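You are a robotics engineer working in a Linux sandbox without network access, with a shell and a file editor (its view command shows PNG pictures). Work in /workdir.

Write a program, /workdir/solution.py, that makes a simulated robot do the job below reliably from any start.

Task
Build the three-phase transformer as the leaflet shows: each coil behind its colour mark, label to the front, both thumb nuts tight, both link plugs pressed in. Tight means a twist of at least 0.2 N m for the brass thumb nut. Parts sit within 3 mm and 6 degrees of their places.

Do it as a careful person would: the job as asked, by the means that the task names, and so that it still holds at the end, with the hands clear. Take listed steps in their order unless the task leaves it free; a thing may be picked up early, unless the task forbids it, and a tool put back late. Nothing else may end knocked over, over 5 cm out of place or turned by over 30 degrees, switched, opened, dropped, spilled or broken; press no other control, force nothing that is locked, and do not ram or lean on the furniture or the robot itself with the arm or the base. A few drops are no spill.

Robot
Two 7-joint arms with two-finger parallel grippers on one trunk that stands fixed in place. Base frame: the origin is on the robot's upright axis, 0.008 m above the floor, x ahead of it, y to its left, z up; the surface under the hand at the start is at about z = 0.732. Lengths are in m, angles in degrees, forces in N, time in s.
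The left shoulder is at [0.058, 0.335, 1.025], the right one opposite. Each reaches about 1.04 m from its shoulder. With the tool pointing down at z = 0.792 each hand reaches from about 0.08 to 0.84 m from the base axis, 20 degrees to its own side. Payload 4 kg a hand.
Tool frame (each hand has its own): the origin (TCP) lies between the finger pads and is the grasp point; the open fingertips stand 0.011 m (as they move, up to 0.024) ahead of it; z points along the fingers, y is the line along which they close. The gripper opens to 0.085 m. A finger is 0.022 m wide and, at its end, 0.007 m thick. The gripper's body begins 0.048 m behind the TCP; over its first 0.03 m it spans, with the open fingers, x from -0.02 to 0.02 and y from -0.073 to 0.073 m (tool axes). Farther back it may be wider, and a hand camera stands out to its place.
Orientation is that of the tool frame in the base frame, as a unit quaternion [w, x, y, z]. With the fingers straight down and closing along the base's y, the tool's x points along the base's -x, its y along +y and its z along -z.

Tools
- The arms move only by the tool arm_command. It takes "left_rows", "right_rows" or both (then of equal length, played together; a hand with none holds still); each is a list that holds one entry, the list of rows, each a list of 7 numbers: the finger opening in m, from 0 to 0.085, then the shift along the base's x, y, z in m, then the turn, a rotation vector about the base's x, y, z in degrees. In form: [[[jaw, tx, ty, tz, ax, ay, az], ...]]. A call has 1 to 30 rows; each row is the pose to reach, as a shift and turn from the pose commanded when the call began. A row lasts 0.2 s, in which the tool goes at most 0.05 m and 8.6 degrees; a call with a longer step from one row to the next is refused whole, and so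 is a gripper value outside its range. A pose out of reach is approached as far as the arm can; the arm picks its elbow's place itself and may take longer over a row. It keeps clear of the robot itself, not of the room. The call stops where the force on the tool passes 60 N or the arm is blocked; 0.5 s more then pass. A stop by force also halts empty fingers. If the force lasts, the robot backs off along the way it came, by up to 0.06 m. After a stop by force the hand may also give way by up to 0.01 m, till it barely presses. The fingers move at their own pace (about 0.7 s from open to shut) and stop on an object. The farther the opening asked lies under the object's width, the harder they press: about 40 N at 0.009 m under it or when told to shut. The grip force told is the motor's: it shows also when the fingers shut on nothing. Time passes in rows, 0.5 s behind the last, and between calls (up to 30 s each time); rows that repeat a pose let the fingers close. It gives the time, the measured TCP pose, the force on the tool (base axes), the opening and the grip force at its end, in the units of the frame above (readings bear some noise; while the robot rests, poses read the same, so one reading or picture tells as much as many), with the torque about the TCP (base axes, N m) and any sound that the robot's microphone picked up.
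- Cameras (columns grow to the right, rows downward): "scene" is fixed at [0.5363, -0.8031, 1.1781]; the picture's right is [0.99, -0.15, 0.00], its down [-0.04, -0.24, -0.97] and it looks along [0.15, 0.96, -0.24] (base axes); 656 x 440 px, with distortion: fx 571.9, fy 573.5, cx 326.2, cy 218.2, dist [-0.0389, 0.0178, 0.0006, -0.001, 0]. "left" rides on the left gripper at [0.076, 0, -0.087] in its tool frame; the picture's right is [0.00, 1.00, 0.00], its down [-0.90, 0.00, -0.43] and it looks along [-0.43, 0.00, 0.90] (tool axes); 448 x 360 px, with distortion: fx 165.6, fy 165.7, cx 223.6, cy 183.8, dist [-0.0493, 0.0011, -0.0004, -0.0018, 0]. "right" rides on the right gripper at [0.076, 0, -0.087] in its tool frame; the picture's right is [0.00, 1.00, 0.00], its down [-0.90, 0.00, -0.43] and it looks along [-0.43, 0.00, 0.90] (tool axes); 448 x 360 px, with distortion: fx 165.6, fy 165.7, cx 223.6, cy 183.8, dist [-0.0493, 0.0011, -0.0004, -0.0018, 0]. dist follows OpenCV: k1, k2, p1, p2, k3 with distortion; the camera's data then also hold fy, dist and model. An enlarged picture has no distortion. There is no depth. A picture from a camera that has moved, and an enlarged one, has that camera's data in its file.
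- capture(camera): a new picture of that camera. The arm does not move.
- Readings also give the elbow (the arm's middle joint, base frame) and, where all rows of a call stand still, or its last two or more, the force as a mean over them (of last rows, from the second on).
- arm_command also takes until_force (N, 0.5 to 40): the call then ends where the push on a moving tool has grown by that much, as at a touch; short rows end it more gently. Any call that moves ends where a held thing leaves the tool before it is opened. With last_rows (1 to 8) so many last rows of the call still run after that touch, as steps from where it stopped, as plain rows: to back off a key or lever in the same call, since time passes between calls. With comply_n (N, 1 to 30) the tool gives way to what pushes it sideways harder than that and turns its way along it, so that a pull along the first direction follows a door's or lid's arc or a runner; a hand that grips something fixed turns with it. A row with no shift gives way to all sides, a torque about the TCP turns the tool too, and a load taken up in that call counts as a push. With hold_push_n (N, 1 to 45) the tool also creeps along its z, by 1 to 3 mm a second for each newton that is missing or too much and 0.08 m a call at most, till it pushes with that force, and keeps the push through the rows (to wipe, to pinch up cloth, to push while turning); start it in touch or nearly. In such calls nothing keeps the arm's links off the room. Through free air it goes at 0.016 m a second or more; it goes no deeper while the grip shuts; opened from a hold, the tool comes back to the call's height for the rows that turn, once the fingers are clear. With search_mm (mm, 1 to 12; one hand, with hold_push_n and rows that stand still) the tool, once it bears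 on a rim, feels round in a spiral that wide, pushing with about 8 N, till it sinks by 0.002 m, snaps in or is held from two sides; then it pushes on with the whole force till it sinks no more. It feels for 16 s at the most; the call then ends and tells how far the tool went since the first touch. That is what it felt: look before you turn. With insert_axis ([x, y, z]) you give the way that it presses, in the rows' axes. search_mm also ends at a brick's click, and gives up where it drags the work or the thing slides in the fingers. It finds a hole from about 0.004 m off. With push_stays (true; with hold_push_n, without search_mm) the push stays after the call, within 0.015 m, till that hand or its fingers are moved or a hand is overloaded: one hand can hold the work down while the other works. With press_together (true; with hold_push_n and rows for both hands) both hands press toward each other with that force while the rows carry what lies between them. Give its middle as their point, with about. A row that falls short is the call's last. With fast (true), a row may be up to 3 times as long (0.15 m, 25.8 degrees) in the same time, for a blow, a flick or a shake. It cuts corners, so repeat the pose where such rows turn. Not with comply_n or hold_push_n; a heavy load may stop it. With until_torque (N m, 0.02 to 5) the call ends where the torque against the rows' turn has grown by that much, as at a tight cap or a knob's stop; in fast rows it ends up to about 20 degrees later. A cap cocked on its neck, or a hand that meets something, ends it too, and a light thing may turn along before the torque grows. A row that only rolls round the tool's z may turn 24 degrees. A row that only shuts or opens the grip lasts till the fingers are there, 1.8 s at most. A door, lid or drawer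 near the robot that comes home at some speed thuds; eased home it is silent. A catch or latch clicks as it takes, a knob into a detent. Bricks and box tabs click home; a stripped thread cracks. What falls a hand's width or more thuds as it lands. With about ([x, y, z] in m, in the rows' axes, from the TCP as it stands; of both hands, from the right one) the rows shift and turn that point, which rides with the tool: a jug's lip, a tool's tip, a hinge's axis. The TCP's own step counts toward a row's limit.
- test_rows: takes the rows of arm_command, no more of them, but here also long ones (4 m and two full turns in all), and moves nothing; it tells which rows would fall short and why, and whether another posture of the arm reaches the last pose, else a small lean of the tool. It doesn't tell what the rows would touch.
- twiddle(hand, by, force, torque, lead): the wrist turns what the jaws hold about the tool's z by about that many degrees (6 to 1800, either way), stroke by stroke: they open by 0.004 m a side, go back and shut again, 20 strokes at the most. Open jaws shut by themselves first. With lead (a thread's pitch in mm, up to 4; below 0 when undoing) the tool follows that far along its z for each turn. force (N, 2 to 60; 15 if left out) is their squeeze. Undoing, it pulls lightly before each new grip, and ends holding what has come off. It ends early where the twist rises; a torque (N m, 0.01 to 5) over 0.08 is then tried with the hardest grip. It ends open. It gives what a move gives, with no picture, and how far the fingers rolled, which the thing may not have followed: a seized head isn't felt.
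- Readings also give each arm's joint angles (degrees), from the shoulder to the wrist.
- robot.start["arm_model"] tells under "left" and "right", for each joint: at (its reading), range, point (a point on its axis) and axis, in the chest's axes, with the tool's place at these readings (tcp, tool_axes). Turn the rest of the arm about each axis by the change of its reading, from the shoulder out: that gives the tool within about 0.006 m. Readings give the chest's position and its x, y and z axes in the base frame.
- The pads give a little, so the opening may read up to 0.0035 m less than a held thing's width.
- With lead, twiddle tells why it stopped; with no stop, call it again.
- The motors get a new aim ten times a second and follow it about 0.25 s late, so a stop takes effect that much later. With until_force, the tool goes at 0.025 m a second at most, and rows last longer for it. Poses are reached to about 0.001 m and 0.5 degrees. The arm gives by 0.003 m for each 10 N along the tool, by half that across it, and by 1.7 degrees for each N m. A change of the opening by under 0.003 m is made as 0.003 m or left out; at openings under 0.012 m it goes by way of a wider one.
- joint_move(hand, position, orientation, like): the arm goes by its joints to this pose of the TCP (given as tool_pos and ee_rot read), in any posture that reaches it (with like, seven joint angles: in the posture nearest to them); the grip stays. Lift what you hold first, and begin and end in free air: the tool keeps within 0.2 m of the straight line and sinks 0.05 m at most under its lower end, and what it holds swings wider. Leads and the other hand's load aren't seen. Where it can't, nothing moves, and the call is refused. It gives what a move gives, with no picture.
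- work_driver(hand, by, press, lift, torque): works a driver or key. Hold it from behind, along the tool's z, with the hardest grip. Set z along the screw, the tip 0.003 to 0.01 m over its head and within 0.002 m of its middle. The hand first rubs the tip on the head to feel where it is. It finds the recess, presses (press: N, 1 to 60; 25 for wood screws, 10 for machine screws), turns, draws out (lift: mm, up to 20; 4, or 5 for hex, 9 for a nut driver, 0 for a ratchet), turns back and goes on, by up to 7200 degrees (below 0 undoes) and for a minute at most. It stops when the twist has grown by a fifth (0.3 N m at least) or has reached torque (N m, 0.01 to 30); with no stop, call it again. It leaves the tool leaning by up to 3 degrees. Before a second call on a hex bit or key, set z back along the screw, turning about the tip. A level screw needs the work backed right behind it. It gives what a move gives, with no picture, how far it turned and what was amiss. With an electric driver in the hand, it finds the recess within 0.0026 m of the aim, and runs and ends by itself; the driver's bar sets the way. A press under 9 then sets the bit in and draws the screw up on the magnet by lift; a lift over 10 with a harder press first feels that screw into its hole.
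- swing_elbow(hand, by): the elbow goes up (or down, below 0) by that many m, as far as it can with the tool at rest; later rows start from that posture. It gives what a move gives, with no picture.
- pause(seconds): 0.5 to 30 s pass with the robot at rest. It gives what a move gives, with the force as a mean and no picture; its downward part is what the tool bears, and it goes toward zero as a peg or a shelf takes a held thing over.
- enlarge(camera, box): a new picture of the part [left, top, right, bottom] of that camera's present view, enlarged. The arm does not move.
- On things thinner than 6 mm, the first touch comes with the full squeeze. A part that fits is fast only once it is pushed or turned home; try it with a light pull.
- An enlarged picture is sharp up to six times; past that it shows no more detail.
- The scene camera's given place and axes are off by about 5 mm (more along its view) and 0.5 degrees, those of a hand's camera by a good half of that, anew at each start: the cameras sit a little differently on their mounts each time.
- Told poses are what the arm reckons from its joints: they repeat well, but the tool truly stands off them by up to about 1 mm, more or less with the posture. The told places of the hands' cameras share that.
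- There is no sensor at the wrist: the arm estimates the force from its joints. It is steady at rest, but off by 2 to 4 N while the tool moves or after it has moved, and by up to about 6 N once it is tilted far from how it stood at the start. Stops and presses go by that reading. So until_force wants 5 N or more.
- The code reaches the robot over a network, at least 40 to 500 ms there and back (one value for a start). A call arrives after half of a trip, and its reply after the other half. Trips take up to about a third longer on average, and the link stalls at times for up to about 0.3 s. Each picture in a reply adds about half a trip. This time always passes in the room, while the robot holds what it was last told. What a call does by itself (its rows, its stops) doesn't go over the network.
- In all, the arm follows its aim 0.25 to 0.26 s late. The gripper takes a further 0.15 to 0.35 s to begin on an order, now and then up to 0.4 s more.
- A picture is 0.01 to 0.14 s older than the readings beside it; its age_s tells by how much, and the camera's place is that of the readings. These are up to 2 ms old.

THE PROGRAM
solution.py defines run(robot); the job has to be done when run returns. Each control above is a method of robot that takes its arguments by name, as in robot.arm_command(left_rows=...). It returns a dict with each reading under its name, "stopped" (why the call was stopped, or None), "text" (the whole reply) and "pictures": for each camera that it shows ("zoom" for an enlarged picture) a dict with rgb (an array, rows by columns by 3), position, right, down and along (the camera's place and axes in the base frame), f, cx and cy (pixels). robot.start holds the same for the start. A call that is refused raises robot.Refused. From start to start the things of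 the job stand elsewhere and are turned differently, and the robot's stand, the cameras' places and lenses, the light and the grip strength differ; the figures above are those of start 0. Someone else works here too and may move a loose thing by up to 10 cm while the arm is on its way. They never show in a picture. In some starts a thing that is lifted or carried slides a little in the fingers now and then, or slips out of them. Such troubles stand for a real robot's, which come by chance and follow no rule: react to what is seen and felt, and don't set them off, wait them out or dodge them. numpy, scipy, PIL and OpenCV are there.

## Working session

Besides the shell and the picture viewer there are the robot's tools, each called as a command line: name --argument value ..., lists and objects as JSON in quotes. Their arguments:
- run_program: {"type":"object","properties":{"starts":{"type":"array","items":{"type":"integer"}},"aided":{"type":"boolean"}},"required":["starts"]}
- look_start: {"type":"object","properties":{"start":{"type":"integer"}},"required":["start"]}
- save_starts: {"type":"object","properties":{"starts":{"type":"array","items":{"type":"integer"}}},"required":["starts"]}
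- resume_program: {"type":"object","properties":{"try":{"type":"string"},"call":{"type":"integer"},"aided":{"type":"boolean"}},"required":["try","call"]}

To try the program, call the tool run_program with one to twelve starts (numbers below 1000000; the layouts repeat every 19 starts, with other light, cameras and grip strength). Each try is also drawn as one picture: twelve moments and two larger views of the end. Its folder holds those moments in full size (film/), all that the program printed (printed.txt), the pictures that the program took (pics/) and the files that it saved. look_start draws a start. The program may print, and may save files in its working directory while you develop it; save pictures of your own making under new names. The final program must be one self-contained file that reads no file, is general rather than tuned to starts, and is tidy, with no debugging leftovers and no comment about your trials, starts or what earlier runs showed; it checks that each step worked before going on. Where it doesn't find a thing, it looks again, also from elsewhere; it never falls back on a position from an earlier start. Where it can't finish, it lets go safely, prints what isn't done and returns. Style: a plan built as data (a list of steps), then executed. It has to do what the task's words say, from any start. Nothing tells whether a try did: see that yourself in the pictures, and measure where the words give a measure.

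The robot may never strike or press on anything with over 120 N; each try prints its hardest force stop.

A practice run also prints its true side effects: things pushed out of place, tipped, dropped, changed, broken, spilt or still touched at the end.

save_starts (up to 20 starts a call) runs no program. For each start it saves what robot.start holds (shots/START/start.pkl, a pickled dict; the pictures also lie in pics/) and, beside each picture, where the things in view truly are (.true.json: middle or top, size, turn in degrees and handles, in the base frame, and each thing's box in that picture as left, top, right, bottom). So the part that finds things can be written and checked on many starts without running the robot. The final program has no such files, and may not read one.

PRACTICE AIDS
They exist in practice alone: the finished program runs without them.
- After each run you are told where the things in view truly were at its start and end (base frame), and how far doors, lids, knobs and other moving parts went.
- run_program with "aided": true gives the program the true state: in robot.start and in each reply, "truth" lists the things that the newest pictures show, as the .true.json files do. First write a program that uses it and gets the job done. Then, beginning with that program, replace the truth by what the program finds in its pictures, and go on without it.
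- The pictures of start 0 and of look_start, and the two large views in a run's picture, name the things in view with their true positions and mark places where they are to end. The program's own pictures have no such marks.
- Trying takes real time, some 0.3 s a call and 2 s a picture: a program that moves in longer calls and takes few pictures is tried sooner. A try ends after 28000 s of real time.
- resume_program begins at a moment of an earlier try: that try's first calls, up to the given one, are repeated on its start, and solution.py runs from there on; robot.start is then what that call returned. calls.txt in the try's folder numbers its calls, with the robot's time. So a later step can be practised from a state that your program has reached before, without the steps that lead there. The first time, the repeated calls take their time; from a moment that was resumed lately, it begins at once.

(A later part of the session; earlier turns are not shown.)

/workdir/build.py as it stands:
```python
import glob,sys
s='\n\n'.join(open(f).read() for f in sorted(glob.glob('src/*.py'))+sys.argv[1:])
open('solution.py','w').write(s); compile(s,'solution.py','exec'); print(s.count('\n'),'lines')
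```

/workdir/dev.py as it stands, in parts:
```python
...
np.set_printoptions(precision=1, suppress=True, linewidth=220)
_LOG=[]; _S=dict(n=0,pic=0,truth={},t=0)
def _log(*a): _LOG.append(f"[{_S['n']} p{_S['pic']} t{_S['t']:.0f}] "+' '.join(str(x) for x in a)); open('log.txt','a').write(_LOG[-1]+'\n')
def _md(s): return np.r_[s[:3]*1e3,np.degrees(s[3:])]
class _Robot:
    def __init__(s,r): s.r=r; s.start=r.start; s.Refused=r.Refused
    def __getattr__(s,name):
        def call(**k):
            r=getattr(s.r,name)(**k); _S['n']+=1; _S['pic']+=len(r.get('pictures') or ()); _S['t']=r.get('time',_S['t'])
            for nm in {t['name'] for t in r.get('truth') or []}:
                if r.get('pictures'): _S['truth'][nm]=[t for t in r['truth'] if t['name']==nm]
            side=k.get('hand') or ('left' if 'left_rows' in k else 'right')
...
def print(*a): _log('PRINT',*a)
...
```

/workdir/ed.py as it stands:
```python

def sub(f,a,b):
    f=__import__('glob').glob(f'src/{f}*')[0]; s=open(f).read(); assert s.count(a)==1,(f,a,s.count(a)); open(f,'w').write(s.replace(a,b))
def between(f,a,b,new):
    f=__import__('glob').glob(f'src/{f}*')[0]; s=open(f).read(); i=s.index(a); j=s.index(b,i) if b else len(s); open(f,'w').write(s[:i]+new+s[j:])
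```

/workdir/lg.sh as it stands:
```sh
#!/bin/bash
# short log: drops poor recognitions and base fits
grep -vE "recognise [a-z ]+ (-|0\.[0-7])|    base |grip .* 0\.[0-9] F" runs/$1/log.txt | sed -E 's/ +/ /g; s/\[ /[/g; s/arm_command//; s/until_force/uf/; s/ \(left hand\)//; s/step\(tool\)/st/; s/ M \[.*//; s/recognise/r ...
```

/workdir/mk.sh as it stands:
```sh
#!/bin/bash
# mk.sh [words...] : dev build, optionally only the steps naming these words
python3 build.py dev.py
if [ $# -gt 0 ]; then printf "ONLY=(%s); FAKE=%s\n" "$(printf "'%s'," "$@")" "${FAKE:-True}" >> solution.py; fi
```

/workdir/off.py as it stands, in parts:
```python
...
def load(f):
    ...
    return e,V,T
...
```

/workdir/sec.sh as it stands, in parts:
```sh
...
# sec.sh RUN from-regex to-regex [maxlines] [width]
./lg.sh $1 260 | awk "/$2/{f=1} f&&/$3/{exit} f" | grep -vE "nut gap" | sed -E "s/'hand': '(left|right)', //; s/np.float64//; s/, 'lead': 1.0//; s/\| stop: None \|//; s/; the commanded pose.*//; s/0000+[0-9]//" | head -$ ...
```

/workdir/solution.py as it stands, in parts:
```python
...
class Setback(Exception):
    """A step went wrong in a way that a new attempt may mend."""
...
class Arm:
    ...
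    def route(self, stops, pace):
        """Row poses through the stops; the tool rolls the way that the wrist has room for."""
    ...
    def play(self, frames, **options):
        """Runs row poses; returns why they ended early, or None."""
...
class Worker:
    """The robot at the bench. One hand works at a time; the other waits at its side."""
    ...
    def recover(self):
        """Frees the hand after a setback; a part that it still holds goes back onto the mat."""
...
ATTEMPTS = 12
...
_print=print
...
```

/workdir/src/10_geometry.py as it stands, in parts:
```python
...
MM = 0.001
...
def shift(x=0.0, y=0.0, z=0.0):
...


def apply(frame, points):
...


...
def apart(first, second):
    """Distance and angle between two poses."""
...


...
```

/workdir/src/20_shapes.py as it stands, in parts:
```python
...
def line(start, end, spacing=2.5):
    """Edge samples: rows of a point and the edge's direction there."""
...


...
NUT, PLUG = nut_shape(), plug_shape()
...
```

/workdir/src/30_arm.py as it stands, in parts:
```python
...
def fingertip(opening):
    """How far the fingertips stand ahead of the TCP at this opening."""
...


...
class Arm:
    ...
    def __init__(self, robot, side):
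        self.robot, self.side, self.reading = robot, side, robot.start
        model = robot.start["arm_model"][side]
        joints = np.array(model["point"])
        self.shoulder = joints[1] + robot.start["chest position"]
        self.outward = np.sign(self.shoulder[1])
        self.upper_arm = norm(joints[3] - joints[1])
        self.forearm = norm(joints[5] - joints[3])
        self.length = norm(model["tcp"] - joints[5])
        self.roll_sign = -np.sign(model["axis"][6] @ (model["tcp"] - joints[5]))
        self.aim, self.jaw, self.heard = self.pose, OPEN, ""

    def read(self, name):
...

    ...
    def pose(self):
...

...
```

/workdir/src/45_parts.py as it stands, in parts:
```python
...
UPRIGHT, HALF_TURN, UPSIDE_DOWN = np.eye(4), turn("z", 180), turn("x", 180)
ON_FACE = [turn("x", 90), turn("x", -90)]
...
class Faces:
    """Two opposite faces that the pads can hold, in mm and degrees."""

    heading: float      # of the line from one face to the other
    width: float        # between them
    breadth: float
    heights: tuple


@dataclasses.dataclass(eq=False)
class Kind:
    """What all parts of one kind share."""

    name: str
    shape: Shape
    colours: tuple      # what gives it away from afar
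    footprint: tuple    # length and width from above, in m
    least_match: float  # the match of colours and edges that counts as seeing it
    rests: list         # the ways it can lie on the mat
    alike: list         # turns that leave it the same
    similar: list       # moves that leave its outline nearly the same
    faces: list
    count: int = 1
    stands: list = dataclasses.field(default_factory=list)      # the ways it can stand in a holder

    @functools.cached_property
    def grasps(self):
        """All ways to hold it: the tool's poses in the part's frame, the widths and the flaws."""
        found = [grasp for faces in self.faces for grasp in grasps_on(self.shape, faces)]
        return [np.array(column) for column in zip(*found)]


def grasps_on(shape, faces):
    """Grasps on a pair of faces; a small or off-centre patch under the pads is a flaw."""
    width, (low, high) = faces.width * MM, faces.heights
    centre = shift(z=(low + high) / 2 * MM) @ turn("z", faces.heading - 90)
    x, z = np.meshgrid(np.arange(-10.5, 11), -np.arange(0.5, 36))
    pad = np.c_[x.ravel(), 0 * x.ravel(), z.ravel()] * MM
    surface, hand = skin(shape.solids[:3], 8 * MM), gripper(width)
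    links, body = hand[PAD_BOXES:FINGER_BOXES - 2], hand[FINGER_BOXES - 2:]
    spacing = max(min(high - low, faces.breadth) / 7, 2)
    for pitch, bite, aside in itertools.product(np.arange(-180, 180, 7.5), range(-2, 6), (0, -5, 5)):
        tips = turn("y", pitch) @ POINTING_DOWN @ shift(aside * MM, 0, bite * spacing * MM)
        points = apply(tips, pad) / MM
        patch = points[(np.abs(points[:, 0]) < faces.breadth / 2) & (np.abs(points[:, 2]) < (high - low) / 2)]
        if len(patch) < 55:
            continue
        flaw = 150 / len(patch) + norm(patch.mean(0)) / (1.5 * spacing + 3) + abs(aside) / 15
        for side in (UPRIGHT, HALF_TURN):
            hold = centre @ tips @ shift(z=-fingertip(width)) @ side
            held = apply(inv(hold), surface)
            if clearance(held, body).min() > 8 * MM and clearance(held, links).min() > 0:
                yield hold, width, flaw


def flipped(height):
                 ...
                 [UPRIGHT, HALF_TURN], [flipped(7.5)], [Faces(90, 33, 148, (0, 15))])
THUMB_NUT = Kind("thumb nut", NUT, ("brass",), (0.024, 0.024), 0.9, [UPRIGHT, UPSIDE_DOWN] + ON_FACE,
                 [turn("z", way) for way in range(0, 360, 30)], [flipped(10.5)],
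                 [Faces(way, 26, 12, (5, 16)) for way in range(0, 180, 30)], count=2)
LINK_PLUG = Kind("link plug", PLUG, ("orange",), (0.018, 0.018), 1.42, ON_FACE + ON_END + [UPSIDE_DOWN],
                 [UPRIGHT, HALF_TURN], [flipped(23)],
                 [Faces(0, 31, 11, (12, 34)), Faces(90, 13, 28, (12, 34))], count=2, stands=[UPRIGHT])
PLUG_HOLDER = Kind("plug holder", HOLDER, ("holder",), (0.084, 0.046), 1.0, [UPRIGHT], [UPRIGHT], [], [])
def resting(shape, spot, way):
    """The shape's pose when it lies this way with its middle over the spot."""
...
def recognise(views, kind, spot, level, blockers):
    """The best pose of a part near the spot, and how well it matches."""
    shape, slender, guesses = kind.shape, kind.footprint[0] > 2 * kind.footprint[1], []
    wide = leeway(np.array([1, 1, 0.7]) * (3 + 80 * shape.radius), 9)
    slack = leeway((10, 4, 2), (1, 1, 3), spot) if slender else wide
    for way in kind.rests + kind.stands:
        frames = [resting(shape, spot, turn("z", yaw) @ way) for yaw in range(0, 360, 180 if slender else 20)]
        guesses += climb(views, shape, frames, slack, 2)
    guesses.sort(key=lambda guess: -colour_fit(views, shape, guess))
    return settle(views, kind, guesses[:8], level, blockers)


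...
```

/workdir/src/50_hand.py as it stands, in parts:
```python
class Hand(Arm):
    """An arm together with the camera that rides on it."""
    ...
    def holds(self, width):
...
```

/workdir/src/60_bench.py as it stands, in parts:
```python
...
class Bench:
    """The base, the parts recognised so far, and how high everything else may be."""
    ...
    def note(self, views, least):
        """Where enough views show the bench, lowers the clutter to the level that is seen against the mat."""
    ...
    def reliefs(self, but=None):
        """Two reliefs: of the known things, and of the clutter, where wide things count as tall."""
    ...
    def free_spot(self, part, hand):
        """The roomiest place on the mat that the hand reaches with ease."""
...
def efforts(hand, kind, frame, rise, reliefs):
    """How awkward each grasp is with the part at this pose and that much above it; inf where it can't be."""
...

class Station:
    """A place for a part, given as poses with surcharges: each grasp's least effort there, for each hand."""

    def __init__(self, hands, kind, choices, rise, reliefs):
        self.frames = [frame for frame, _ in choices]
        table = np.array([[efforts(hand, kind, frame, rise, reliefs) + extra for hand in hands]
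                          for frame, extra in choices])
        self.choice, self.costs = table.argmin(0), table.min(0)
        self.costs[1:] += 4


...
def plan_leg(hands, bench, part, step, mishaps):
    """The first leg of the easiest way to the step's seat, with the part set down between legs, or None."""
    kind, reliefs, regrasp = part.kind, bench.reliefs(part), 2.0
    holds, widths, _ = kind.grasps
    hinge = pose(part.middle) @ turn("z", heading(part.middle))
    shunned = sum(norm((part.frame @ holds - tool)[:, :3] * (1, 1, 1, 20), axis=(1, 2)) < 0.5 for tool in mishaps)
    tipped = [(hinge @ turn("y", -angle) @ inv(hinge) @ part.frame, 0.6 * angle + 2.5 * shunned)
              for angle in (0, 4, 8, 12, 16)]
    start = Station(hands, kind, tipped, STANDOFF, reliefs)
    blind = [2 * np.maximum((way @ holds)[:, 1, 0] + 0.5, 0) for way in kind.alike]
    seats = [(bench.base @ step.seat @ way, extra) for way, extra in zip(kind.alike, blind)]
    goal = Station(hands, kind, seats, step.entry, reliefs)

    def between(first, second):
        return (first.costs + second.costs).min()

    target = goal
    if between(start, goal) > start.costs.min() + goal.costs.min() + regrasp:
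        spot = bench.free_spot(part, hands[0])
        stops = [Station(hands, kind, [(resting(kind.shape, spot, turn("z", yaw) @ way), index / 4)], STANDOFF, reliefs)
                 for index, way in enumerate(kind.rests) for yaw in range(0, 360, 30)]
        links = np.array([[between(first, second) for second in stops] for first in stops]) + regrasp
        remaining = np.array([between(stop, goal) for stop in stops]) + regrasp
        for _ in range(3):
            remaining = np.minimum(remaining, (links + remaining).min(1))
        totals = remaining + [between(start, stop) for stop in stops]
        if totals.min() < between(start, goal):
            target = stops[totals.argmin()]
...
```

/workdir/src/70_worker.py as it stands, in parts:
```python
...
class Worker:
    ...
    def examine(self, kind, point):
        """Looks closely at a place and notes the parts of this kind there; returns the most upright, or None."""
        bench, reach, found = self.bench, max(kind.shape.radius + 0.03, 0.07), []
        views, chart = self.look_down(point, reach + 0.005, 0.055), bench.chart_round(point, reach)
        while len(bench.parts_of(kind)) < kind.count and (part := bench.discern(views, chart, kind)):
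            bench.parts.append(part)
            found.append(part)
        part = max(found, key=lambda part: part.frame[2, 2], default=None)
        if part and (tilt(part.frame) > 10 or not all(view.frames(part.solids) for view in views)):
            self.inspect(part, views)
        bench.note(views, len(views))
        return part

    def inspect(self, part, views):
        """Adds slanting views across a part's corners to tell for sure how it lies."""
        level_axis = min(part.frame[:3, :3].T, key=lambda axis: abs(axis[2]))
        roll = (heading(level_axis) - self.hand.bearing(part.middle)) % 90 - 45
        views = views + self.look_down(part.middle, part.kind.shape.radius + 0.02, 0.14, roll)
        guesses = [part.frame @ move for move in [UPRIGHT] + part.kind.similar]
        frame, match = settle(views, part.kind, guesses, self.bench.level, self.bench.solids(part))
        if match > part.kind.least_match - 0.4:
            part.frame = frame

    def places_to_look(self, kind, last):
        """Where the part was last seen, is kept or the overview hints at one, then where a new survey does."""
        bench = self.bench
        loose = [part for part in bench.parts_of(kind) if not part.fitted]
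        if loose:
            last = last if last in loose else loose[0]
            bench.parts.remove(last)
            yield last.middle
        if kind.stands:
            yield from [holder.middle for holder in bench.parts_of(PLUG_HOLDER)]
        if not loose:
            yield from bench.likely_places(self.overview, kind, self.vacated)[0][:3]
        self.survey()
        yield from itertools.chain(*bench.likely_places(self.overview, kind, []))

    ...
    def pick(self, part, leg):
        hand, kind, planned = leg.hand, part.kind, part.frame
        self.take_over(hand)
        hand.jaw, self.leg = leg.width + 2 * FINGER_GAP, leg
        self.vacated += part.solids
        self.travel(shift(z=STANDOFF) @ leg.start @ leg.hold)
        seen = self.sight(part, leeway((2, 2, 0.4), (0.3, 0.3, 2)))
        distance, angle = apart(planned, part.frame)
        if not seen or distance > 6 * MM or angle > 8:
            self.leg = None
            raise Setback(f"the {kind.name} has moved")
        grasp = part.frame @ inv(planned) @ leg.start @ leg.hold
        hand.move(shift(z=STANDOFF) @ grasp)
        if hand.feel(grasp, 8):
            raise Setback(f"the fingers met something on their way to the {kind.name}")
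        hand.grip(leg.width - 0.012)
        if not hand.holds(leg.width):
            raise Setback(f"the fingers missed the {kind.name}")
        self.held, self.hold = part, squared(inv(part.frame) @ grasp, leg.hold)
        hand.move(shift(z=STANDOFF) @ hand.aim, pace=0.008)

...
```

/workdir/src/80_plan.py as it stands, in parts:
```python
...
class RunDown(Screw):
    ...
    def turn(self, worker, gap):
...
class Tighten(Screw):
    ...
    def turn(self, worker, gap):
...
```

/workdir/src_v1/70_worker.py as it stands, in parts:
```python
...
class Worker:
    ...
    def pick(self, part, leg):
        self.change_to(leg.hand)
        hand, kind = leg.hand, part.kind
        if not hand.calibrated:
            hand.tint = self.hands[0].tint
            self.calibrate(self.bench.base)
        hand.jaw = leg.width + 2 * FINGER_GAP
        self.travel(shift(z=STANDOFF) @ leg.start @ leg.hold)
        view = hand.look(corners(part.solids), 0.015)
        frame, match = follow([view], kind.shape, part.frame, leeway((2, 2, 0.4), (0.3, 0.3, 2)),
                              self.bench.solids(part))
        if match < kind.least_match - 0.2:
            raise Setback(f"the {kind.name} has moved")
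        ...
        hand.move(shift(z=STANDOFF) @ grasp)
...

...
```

View /workdir/tmp/a.png

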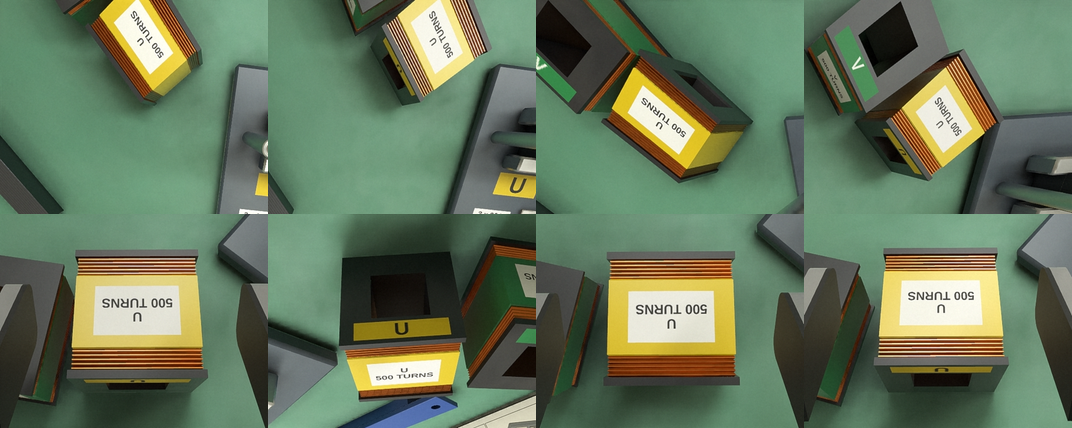

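```bash
cd /workdir && cat > t11.py <<'E'
from off import *
class R: start=pickle.load(open('shots/4/start.pkl','rb'))
hands=[Hand(R,'left'),Hand(R,'right')]
b=Bench(pose((.562,.259,.738))@turn('z',-84)); b.clutter[:]=0
K=THUMB_NUT; holds,w,fl=K.grasps; print(len(holds))
rel=b.reliefs(); spot=pose((.38,.2,.738))
ok={}
for nm,way in (('up',UPRIGHT),('down',UPSIDE_DOWN),('rim',ON_FACE[0]),('rim2',ON_FACE[1]),('lean',turn('x',45))):
    c=np.min([efforts(hands[0],K,resting(NUT,spot,turn('z',y)@way),.06,rel) for y in range(0,360,30)],0); ok[nm]=c
    m=np.isfinite(c)&(abs(holds[:,0,1])>.99)
    print(nm,m.sum(),sorted(set(np.round(np.degrees(np.arctan2(holds[m,1,2],-holds[m,2,2])),1).tolist())))
for a,c in itertools.combinations(ok,2): 
    t=ok[a]+ok[c]; i=t.argmin(); print(a,c,t.min(),np.isfinite(t).sum(),apply(holds[i],(0,0,fingertip(.026)))*1e3,fl[i])
E
python3 t11.py
```

```text
10368
up 256 [-60.0, -52.5, -45.0, -37.5, -30.0, -22.5, -15.0, -7.5, -0.0, 7.5, 15.0, 22.5, 30.0, 37.5, 45.0, 52.5, 60.0]
down 56 [-180.0, -172.5, -165.0, -157.5, -150.0, -142.5, 142.5, 150.0, 157.5, 165.0, 172.5]
rim 330 [-150.0, -142.5, -135.0, -127.5, -120.0, -112.5, -105.0, -97.5, -90.0, -82.5, -75.0, -67.5, -60.0, -52.5, -45.0, -37.5, -30.0]
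rim2 330 [30.0, 37.5, 45.0, 52.5, 60.0, 67.5, 75.0, 82.5, 90.0, 97.5, 105.0, 112.5, 120.0, 127.5, 135.0, 142.5, 150.0]
lean 348 [-105.0, -97.5, -90.0, -82.5, -75.0, -67.5, -60.0, -52.5, -45.0, -37.5, -30.0, -22.5, -15.0, -7.5, -0.0, 7.5, 15.0]
up down inf 0 [ 0.   0.  10.5] 2.852984570048557
up rim 6.219355089513639 11 [ 0.   -1.22  8.91] 1.87026407422641
up rim2 6.219355089513639 11 [-0.    1.22  8.91] 1.87026407422641
up lean 2.8381903366463357 182 [-0.   -1.55  4.7 ] 1.1544305490205045
down rim inf 0 [ 0.   0.  10.5] 2.852984570048557
down rim2 inf 0 [ 0.   0.  10.5] 2.852984570048557
down lean inf 0 [ 0.   0.  10.5] 2.852984570048557
rim rim2 inf 0 [ 0.   0.  10.5] 2.852984570048557
rim lean 2.833808954752276 152 [ 0.   -5.54  8.2 ] 1.1896059632845675
rim2 lean inf 0 [ 0.   0.  10.5] 2.852984570048557
```

```bash
cd /workdir && python3 - <<'E'
from ed import *
sub('45','''    heights: tuple

''','''    heights: tuple
    aside: float = 5    # how far off their middle the pads may hold

''')
sub('45','''range(-2, 6), (0, -5, 5)):''','''range(-2, 6), asides):''')
sub('45','''    spacing = max(min(high - low, faces.breadth) / 7, 2)
''','''    spacing, asides = max(min(high - low, faces.breadth) / 7, 2), (0, -faces.aside, faces.aside)
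''')
between('45','THUMB_NUT = Kind','LINK_PLUG =','''THUMB_NUT = Kind("thumb nut", NUT, ("brass",), (0.024, 0.024), 1.12, [UPRIGHT, UPSIDE_DOWN] + ON_FACE,
                 [turn("z", way) for way in range(0, 180, 15)], [flipped(10.5)],
                 [Faces(0, 26, 12, (5, 16), aside=7)], count=2, perches=[turn("x", 45)])
''')
sub('45','''    stands: list = dataclasses.field(default_factory=list)      # the ways it can stand in a holder''',
 '''    perches: list = dataclasses.field(default_factory=list)     # ways it may be found but isn't set down''')
sub('45','stands=[UPRIGHT]','perches=[UPRIGHT]')
sub('45','kind.rests + kind.stands','kind.rests + kind.perches')
sub('70','        if kind.stands:\n','        if kind is LINK_PLUG:\n')
sub('60','''    shunned = sum(norm((part.frame @ holds - tool)[:, :3] * (1, 1, 1, 20), axis=(1, 2)) < 0.5 for tool in mishaps)
    tipped = [(hinge @ turn("y", -angle) @ inv(hinge) @ part.frame, 0.6 * angle + 2.5 * shunned)
              for angle in (0, 4, 8, 12, 16)]
''','''    lies = [(part.frame @ way, misgivings(part.frame @ way @ holds, mishaps)) for way in kind.alike]
    tipped = [(hinge @ turn("y", -angle) @ inv(hinge) @ frame, 0.6 * angle + extra)
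              for angle in (0, 4, 8, 12, 16) for frame, extra in lies]
''')
sub('60','''class Station:''','''def misgivings(tools, mishaps):
    """A surcharge for tool poses that are like those of failed picks, or close along the same line."""
    total = 0
    for tool in mishaps:
        total += 1.5 * (norm((tools - tool)[:, :3] * (1, 1, 1, 20), axis=(1, 2)) < 0.5)
        total += 2 * ((norm(tools[:, :3, 3] - tool[:3, 3], axis=1) < 0.04) & (abs(tools[:, :3, 1] @ tool[:3, 1]) > 0.9))
    return total


class Station:''')
sub('60','''        spot = bench.free_spot(part, hands[0])
''','''        spot = shift(z=2.5 * MM) @ bench.free_spot(part, hands[0])
''')
sub('70','''        hand, kind, planned = leg.hand, part.kind, part.frame
''','''        hand, kind = leg.hand, part.kind
        part.frame = planned = min((part.frame @ way for way in kind.alike), key=lambda way: apart(way, leg.start)[1])
''')
sub('70','''            self.inspect(part, views)
        bench.note(views, len(views))
        return part
''','''            self.inspect(part, views)
        bench.note(views, len(views))
        return next((each for each in [part] + found if each in bench.parts), None)
''')
sub('70','''to tell for sure how it lies."""''','''to tell for sure how it lies, or that it is none."""''')
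sub('70','''        if match > part.kind.least_match - 0.4:
            part.frame = frame

    def places''','''        if match > part.kind.least_match - 0.3:
            part.frame = frame
        else:
            self.bench.parts.remove(part)

    def places''')
s=open('dev.py').read()
s=s.replace("    def __init__(s,r): s.r=r; s.start=r.start; s.Refused=r.Refused","""    def __init__(s,r):
        s.r=r; s.start=r.start; s.Refused=r.Refused
        if r.start['time']>0:
            w=r.start['left_grip_width']; st=dict(r.arm_command(left_rows=[[[min(w+.01,.085),0,0,.02*k,0,0,0] for k in [0,0,0,*range(9),8]]]))
            st['pictures']={c:r.capture(camera=c)['pictures'][c] for c in('left','right')}
            st['arm_model']=_MODEL; s.start=st""")
import pickle,json,numpy as np
m=pickle.load(open('shots/4/start.pkl','rb'))['arm_model']
s=s.replace("_LOG=[];","_MODEL="+json.dumps(m,default=lambda a:a.tolist())+"\n_LOG=[];")
open('dev.py','w').write(s)
E
sed -i 's/spot=pose((.38,.2,.738))/spot=pose((.38,.2,.7405))/' t11.py; python3 t11.py | tail -10; ./mk.sh "left thumb nut on"; grep -h "left the tool" runs/*/log.txt | grep PRINT | sed -E 's/.*Could not (put|lay|press) the ([a-z]+ [a-z]+).*/\2/' | sort | uniq -c; grep -h "recognise iron" runs/024_start209/log.txt | cut -c1-150
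```

```text
up down inf 0 [ 0.   0.  10.5] 2.852984570048557
up rim 5.574745202155387 26 [ 0.   -3.65  5.74] 1.2256541868681574
up rim2 5.574745202155386 26 [-0.    3.65  5.74] 1.2256541868681572
up lean 2.816157132000205 184 [-0.   -2.3   4.96] 1.1716190615976796
down rim 6.729133316112282 5 [ 0.   -6.96  6.44] 2.2061027822067882
down rim2 6.729133316112282 5 [-0.    6.96  6.44] 2.2061027822067882
down lean inf 0 [ 0.   0.  10.5] 2.852984570048557
rim rim2 inf 0 [ 0.   0.  10.5] 2.852984570048557
rim lean 2.763605976542335 208 [ 0.   -7.39  7.44] 1.1194029850746268
rim2 lean inf 0 [ 0.   0.  10.5] 2.852984570048557
1913 lines
      9 green coil
      3 left link
      2 left thumb
      3 red coil
      1 right thumb
      2 yellow coil
      1 yoke on
[116 p49 t216] recognise iron yoke 1.61 col 0.73 at [634.6 615.2 743.1] err [ 0.6 -0.8  0.1] dyaw 180 tilt 0/0
[116 p49 t216] recognise iron yoke 1.60 col 0.73 at [634.6 615.2 743. ] err [ 0.6 -0.8 -0. ] dyaw 180 tilt 0/0
[128 p52 t238] recognise iron yoke 1.62 col 0.75 at [634.7 615.1 743. ] err [0.7 0.1 0. ] dyaw 180 tilt 0/0
[128 p52 t238] recognise iron yoke 1.10 col 0.40 at [678.8 626.4 744.6] err [44.8 11.4  1.6] dyaw 180 tilt 9/0
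```

resume_program --try "024_start213" --call 296 --aided true

```text
start 213: the program crashed; ended at 684 s after 0 calls; force stops 0; side effects: none; picture: runs/025_start213/film.png
truly, at the start (base frame, m): yellow coil middle [0.568, 0.449, 0.764], turned -78.0 degrees; green coil middle [0.648, 0.486, 0.764], turned -143.0 degrees; red coil middle [0.41, 0.31, 0.764], turned -75.0 degrees; iron yoke middle [0.51, 0.577, 0.75], turned -137.0 degrees; clamp bar middle [0.722, 0.287, 0.746], turned -90.0 degrees; brass thumb nut middle [0.753, 0.115, 0.746], turned -179.0 degrees; link plug middle [0.532, 0.07, 0.765], turned -84.0 degrees; brass thumb nut middle [0.641, 0.04, 0.746], turned -77.0 degrees; link plug middle [0.582, 0.075, 0.765], turned -84.0 degrees; green terminal block middle [0.534, -0.043, 0.753], turned -78.0 degrees; transformer base middle [0.562, 0.259, 0.806], turned -84.0 degrees; orange plug-in relay middle [0.542, -0.109, 0.759], turned -90.0 degrees; orange terminal block middle [0.606, -0.036, 0.753], turned -91.0 degrees; blue plug-in relay middle [0.549, -0.173, 0.759], turned -76.0 degrees; blue plug-in relay middle [0.613, -0.101, 0.759], turned -79.0 degrees; fuse cartridge middle [0.679, -0.03, 0.763], turned -84.0 degrees
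truly, at the end (base frame, m): yellow coil middle [0.575, 0.323, 0.802], turned -84.0 degrees; green coil middle [0.582, 0.261, 0.802], turned -84.0 degrees; red coil middle [0.588, 0.2, 0.802], turned -84.0 degrees; iron yoke middle [0.581, 0.261, 0.845], turned 96.0 degrees; clamp bar middle [0.582, 0.261, 0.854], turned -84.0 degrees; brass thumb nut middle [0.728, 0.056, 0.746], turned 137.0 degrees; link plug middle [0.532, 0.07, 0.765], turned -84.0 degrees; brass thumb nut middle [0.641, 0.04, 0.746], turned -77.0 degrees; link plug middle [0.582, 0.075, 0.765], turned -84.0 degrees; porcelain fuse cap middle [0.751, -0.018, 0.759], turned -4.0 degrees; fuse cartridge middle [0.679, -0.03, 0.763], turned -84.0 degrees; porcelain fuse cap middle [0.758, -0.083, 0.759], turned -44.0 degrees; leaflet middle [0.908, 0.298, 0.871], turned -84.0 degrees; orange terminal block middle [0.606, -0.036, 0.753], turned -91.0 degrees; fuse cartridge middle [0.69, -0.093, 0.763], turned -84.0 degrees; transformer base middle [0.562, 0.259, 0.806], turned -84.0 degrees
e
          ~~~~~~~~~~~~~~^^^^^^^^^^^^^^^
  File "<frozen runpy>", line 294, in run_path
  File "<frozen runpy>", line 98, in _run_module_code
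  File "<frozen runpy>", line 88, in _run_code
  File "solution.py", line 1835, in <module>
    _MODEL={"left": {"at": [4.45, 16.89, 36.57, 84.08, -10.02, 82.26, -147.75], "range": [[-175.0, 175.0], [-126.0, 126.0], [-175.0, 175.0], [2.0, 145.0], [-175.0, 175.0], [-117.0, 117.0], [-175.0, 175.0]], "point": [[0.06, 0.33, -0.1284], [0.0604, 0.3354, 0.0], [0.1218, 0.337, 0.2013], [0.186, 0.3269, 0.4015], [0.3639, 0.4318, 0.3726], [0.4527, 0.4877, 0.3585], [0.453, 0.4877, 0.191]], "axis": [[0.0, 0.0, -1.0], [0.0775, 0.997, 0.0], [0.2896, -0.0225, 0.9569], [-0.5061, 0.845, 0.1731], [0.8379, 0.5292, -0.1335], [-0.5339, 0.8455, 0.0006], [0.0008, 0.0012, -1.0]], "slides": [false, false, false, false, false, false, false], "tcp": [0.4531, 0.4879, 0.049], "tool_axes": [[-1.0, -0.0003, -0.0008], [-0.0003, 1.0, 0.0012], [0.0008, 0.0012, -1.0]]}, "right": {"at": [9.55, 29.19, 47.87, 83.72, -21.74, 76.73, -140.36], "range": [[-175.0, 175.0], [-126.0, 126.0], [-175.0, 175.0], [2.0, 145.0], [-175.0, 175.0], [-117.0, 117.0], [-175.0, 175.0]], "point": [[0.06, -0.33, -0.1284], [0.0609, -0.3353, 0.0], [0.1631, -0.3246, 0.1837], [0.2677, -0.3026, 0.365], [0.4271, -0.4273, 0.3148], [0.5066, -0.493, 0.2905], [0.5065, -0.493, 0.123]], "axis": [[0.0, 0.0, 1.0], [-0.166, 0.9861, 0.0], [-0.4809, -0.081, -0.873], [0.5272, 0.7689, -0.3617], [-0.749, 0.6215, 0.2297], [0.6384, 0.7697, -0.0013], [0.001, 0.0009, 1.0]], "slides": [false, false, false, false, false, false, false], "tcp": [0.5064, -0.4931, -0.019], "tool_axes": [[-1.0, 0.0005, 0.001], [0.0005, 1.0, -0.0009], [-0.001, -0.0009, -1.0]]}}
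                                                                                                                                                                                                                                                                                                                                                                                                                                                                                                                                                                                                      ^^^^^
NameError: name 'false' is not defined. Did you mean: 'False'?
```

```bash
cd /workdir && sed -i '/^_MODEL=/s/false/False/g' dev.py && ./mk.sh "nut on"
```

```text
1913 lines
```

resume_program --try "024_start213" --call 296 --aided true

```text
start 213: the program ran to its end; ended at 964 s after 106 calls; force stops 0; side effects: none; picture: runs/026_start213/film.png
truly, at the start (base frame, m): yellow coil middle [0.568, 0.449, 0.764], turned -78.0 degrees; green coil middle [0.648, 0.486, 0.764], turned -143.0 degrees; red coil middle [0.41, 0.31, 0.764], turned -75.0 degrees; iron yoke middle [0.51, 0.577, 0.75], turned -137.0 degrees; clamp bar middle [0.722, 0.287, 0.746], turned -90.0 degrees; brass thumb nut middle [0.753, 0.115, 0.746], turned -179.0 degrees; link plug middle [0.532, 0.07, 0.765], turned -84.0 degrees; brass thumb nut middle [0.641, 0.04, 0.746], turned -77.0 degrees; link plug middle [0.582, 0.075, 0.765], turned -84.0 degrees; green terminal block middle [0.534, -0.043, 0.753], turned -78.0 degrees; transformer base middle [0.562, 0.259, 0.806], turned -84.0 degrees; orange plug-in relay middle [0.542, -0.109, 0.759], turned -90.0 degrees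; orange terminal block middle [0.606, -0.036, 0.753], turned -91.0 degrees; blue plug-in relay middle [0.549, -0.173, 0.759], turned -76.0 degrees; blue plug-in relay middle [0.613, -0.101, 0.759], turned -79.0 degrees; fuse cartridge middle [0.679, -0.03, 0.763], turned -84.0 degrees
truly, at the end (base frame, m): yellow coil middle [0.575, 0.323, 0.802], turned -84.0 degrees; green coil middle [0.582, 0.261, 0.802], turned -84.0 degrees; red coil middle [0.588, 0.2, 0.802], turned -84.0 degrees; iron yoke middle [0.581, 0.261, 0.845], turned 96.0 degrees; clamp bar middle [0.582, 0.261, 0.854], turned -84.0 degrees; brass thumb nut middle [0.571, 0.358, 0.875], turned 168.0 degrees; link plug middle [0.532, 0.07, 0.765], turned -84.0 degrees; brass thumb nut middle [0.592, 0.165, 0.875], turned -163.0 degrees; link plug middle [0.582, 0.075, 0.765], turned -84.0 degrees; transformer base middle [0.562, 0.259, 0.806], turned -84.0 degrees; green practice plug middle [0.084, 0.674, 0.745], turned 6.0 degrees
[103 p41 t964] PRINT The transformer is built. | setbacks 0 real 301
```

```bash
cd /workdir && ./lg.sh 026_start213 220 | grep -vE "sits|uf': 15" | sed -E "s/\| stop: None \|//; s/0000+[0-9]//" | cut -c1-165 | head -70
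```

```text
[0 p0 t0] ===== find the transformer base
[13 p6 t706] survey
[25 p12 t729] mount left [0.73, 0.57, 5.07, -0.1, -0.38, 0.46] base [561.5 259.5 736.5] -84.1 0.66
[25 p12 t729] ===== skip
[25 p12 t729] ===== put the left nut on its stud
[29 p14 t738] rec nut 1.39 col 0.87 err [0. -0.6 -1.8] dyaw 96 tilt 180/180
[33 p16 t774] fol nut 1.34 col 0.87 st [-0.1 -0.1 0.1 0. -0. -0. ] err [-0.9 -0.3 -1.6] dyaw 96 tilt 180/180
[33 p16 t774] leg left via [354.5 220. 751.1] tilt 90 tips [0. -4.3 4.9] w 0.026 | pick lean 52 roll -60 tipped 45 | put lean 38 roll -61 3.3s
[36 p17 t791] fol nut 1.61 col 0.84 st [1. -1.4 1. 0.1 0.3 0.1] err [0.7 -1.5 -1.4] dyaw 51 tilt 180/180
[39 p17 t799] grip 14.0 -> 25.5 42.7 F [-1.7 1.1 -1.2]
[44 p19 t809] fol nut 1.37 col 0.67 st [-0.4 0. -0.2 -0. -0.3 -0. ] err [-0. 1.4 -1.8] dyaw -1 tilt 90/90
[46 p19 t816]  {'uf': 6} | stop: row 12: TOUCH | [355.8 210.1 764.1] F [0.1, 0.2, -0.4]
[52 p21 t826] rec nut 1.53 col 0.84 err [-0.9 -0.3 -3.2] dyaw 180 tilt 90/90
[56 p23 t843] fol nut 1.39 col 0.85 st [-0.5 0.1 0.3 0. -0. 1. ] err [-1.9 -0.3 -3.7] dyaw -179 tilt 90/90
[56 p23 t843] leg left last tips [-0. 3.2 8.1] w 0.026 | pick lean 37 roll -64 tipped 0 | put lean 52 roll -146 3.2s
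[58 p24 t857] fol nut 1.84 col 0.97 st [1.4 -0.8 -0.1 -1.1 -0.4 1.4] err [-1. -1.3 -2.8] dyaw 179 tilt 90/90
[61 p24 t864] grip 14.0 -> 25.5 42.9 F [-3. 1.3 -1.2]
[66 p26 t873] fol nut 1.61 col 0.82 st [0.3 -0.2 -1.4 -0. -0.8 0. ] err [1.3 0.5 -0.4] dyaw 140 tilt 0/2
[70 p29 t878] fol nut 1.59 col 0.82 st [0. -0.1 -0. 0.1 0.1 -0.1] err [1.2 -0.2 -0.6] dyaw 140 tilt 1/2
[73 p30 t883]  {'uf': 8} | stop: row 5: TOUCH | [560.5 350.2 889.2] F [-1.7, 1.3, 1.5]
[73 p30 t883] sink 8 gap 0.4 [-1.7 1.3 1.5]
[76 p31 t887] fol nut 1.71 col 0.98 st [0.7 0.7 -0.1 -0.2 -0.5 0.2] err [0.4 0.6 -0.7] dyaw 138 tilt 0/0
[76 p31 t887] ===== skip
[76 p31 t887] ===== put the right nut on its stud
[81 p33 t898] rec nut 1.41 col 0.86 err [-0.4 -0. -1.6] dyaw 99 tilt 0/0
[81 p33 t898] leg left last tips [-0. -0. 4.5] w 0.026 | pick lean 0 roll 4 tipped 45 | put lean 1 roll -96 3.2s
[83 p34 t926] fol nut 1.80 col 0.99 st [-0.8 -0.4 0.1 -0. -0. -0. ] err [-1. 0.6 -1.6] dyaw 144 tilt 0/0
[86 p34 t934] grip 14.0 -> 25.5 42.7 F [-0.2 0. 0.3]
[90 p36 t941] fol nut 1.82 col 0.91 st [0.2 -0. -0.3 0.1 0.3 -0. ] err [-0.5 -0.1 -2.2] dyaw 139 tilt 1/0
[94 p39 t946] fol nut 1.81 col 0.92 st [0.2 -0.1 -0.3 0.3 0.3 -0. ] err [-0.6 -0.5 -2.4] dyaw 139 tilt 1/0
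[97 p40 t952]  {'uf': 8} | stop: row 4: TOUCH | [592. 165.1 893.5] F [0.2, -0.6, 1.7]
[97 p40 t952] sink 8 gap 0.0 [0.2 -0.6 1.7]
[100 p41 t955] fol nut 1.77 col 0.98 st [-0.1 0.1 0.1 -0.2 0.6 0.8] err [-0.2 0.1 -1.6] dyaw 138 tilt 1/0
[100 p41 t955] ===== skip
[100 p41 t955] ===== take the hands clear
[103 p41 t964] PRINT The transformer is built.
```

```bash
cd /workdir && cat > drop.py <<'E'
# ---- practice only: let go of each part once while it is carried ----
_tr=Worker.travel; _dropped=set()
def _travel(w,goal):
    if w.held and _S.get('step') not in _dropped and any(d in _S['step'] for d in DROP):
        _dropped.add(_S['step']); h=w.hand; mv=h.move
        rng=_S.setdefault('rng',np.random.default_rng(int(abs(w.bench.base.sum())*1e6)))
        def move(*stops,pace=0.04,**k):
            fr=h.route(stops,pace); n=max(int(len(fr)*rng.uniform(.1,1)),2); h.play(fr[:n-1]); h.jaw=h.opening+.012; h.play((fr+fr[-1:]*3)[n-1:n+2]); raise Setback(f'TEST DROP at {h.pose[:3,3]*1e3}')
        h.move=move
        try: _tr(w,goal)
        finally: del h.move
    _tr(w,goal)
Worker.travel=_travel
_co2=carry_out; ATTEMPTS=6
def carry_out(worker,step,*a):
    _S['step']=step.text
    if isinstance(step,Screw): return True
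    if not _co2(worker,step,*a):
        _S.setdefault('failed',[]).append(step.text)
        try: worker.recover()
        except Setback: pass
    if 'clear' in step.text: _print('FAILED',_S.get('failed'))
    return True
E
./mk.sh; cat drop.py >> solution.py; echo "DROP=('coil','yoke','nut','plug')" >> solution.py
```

```text
1913 lines
```

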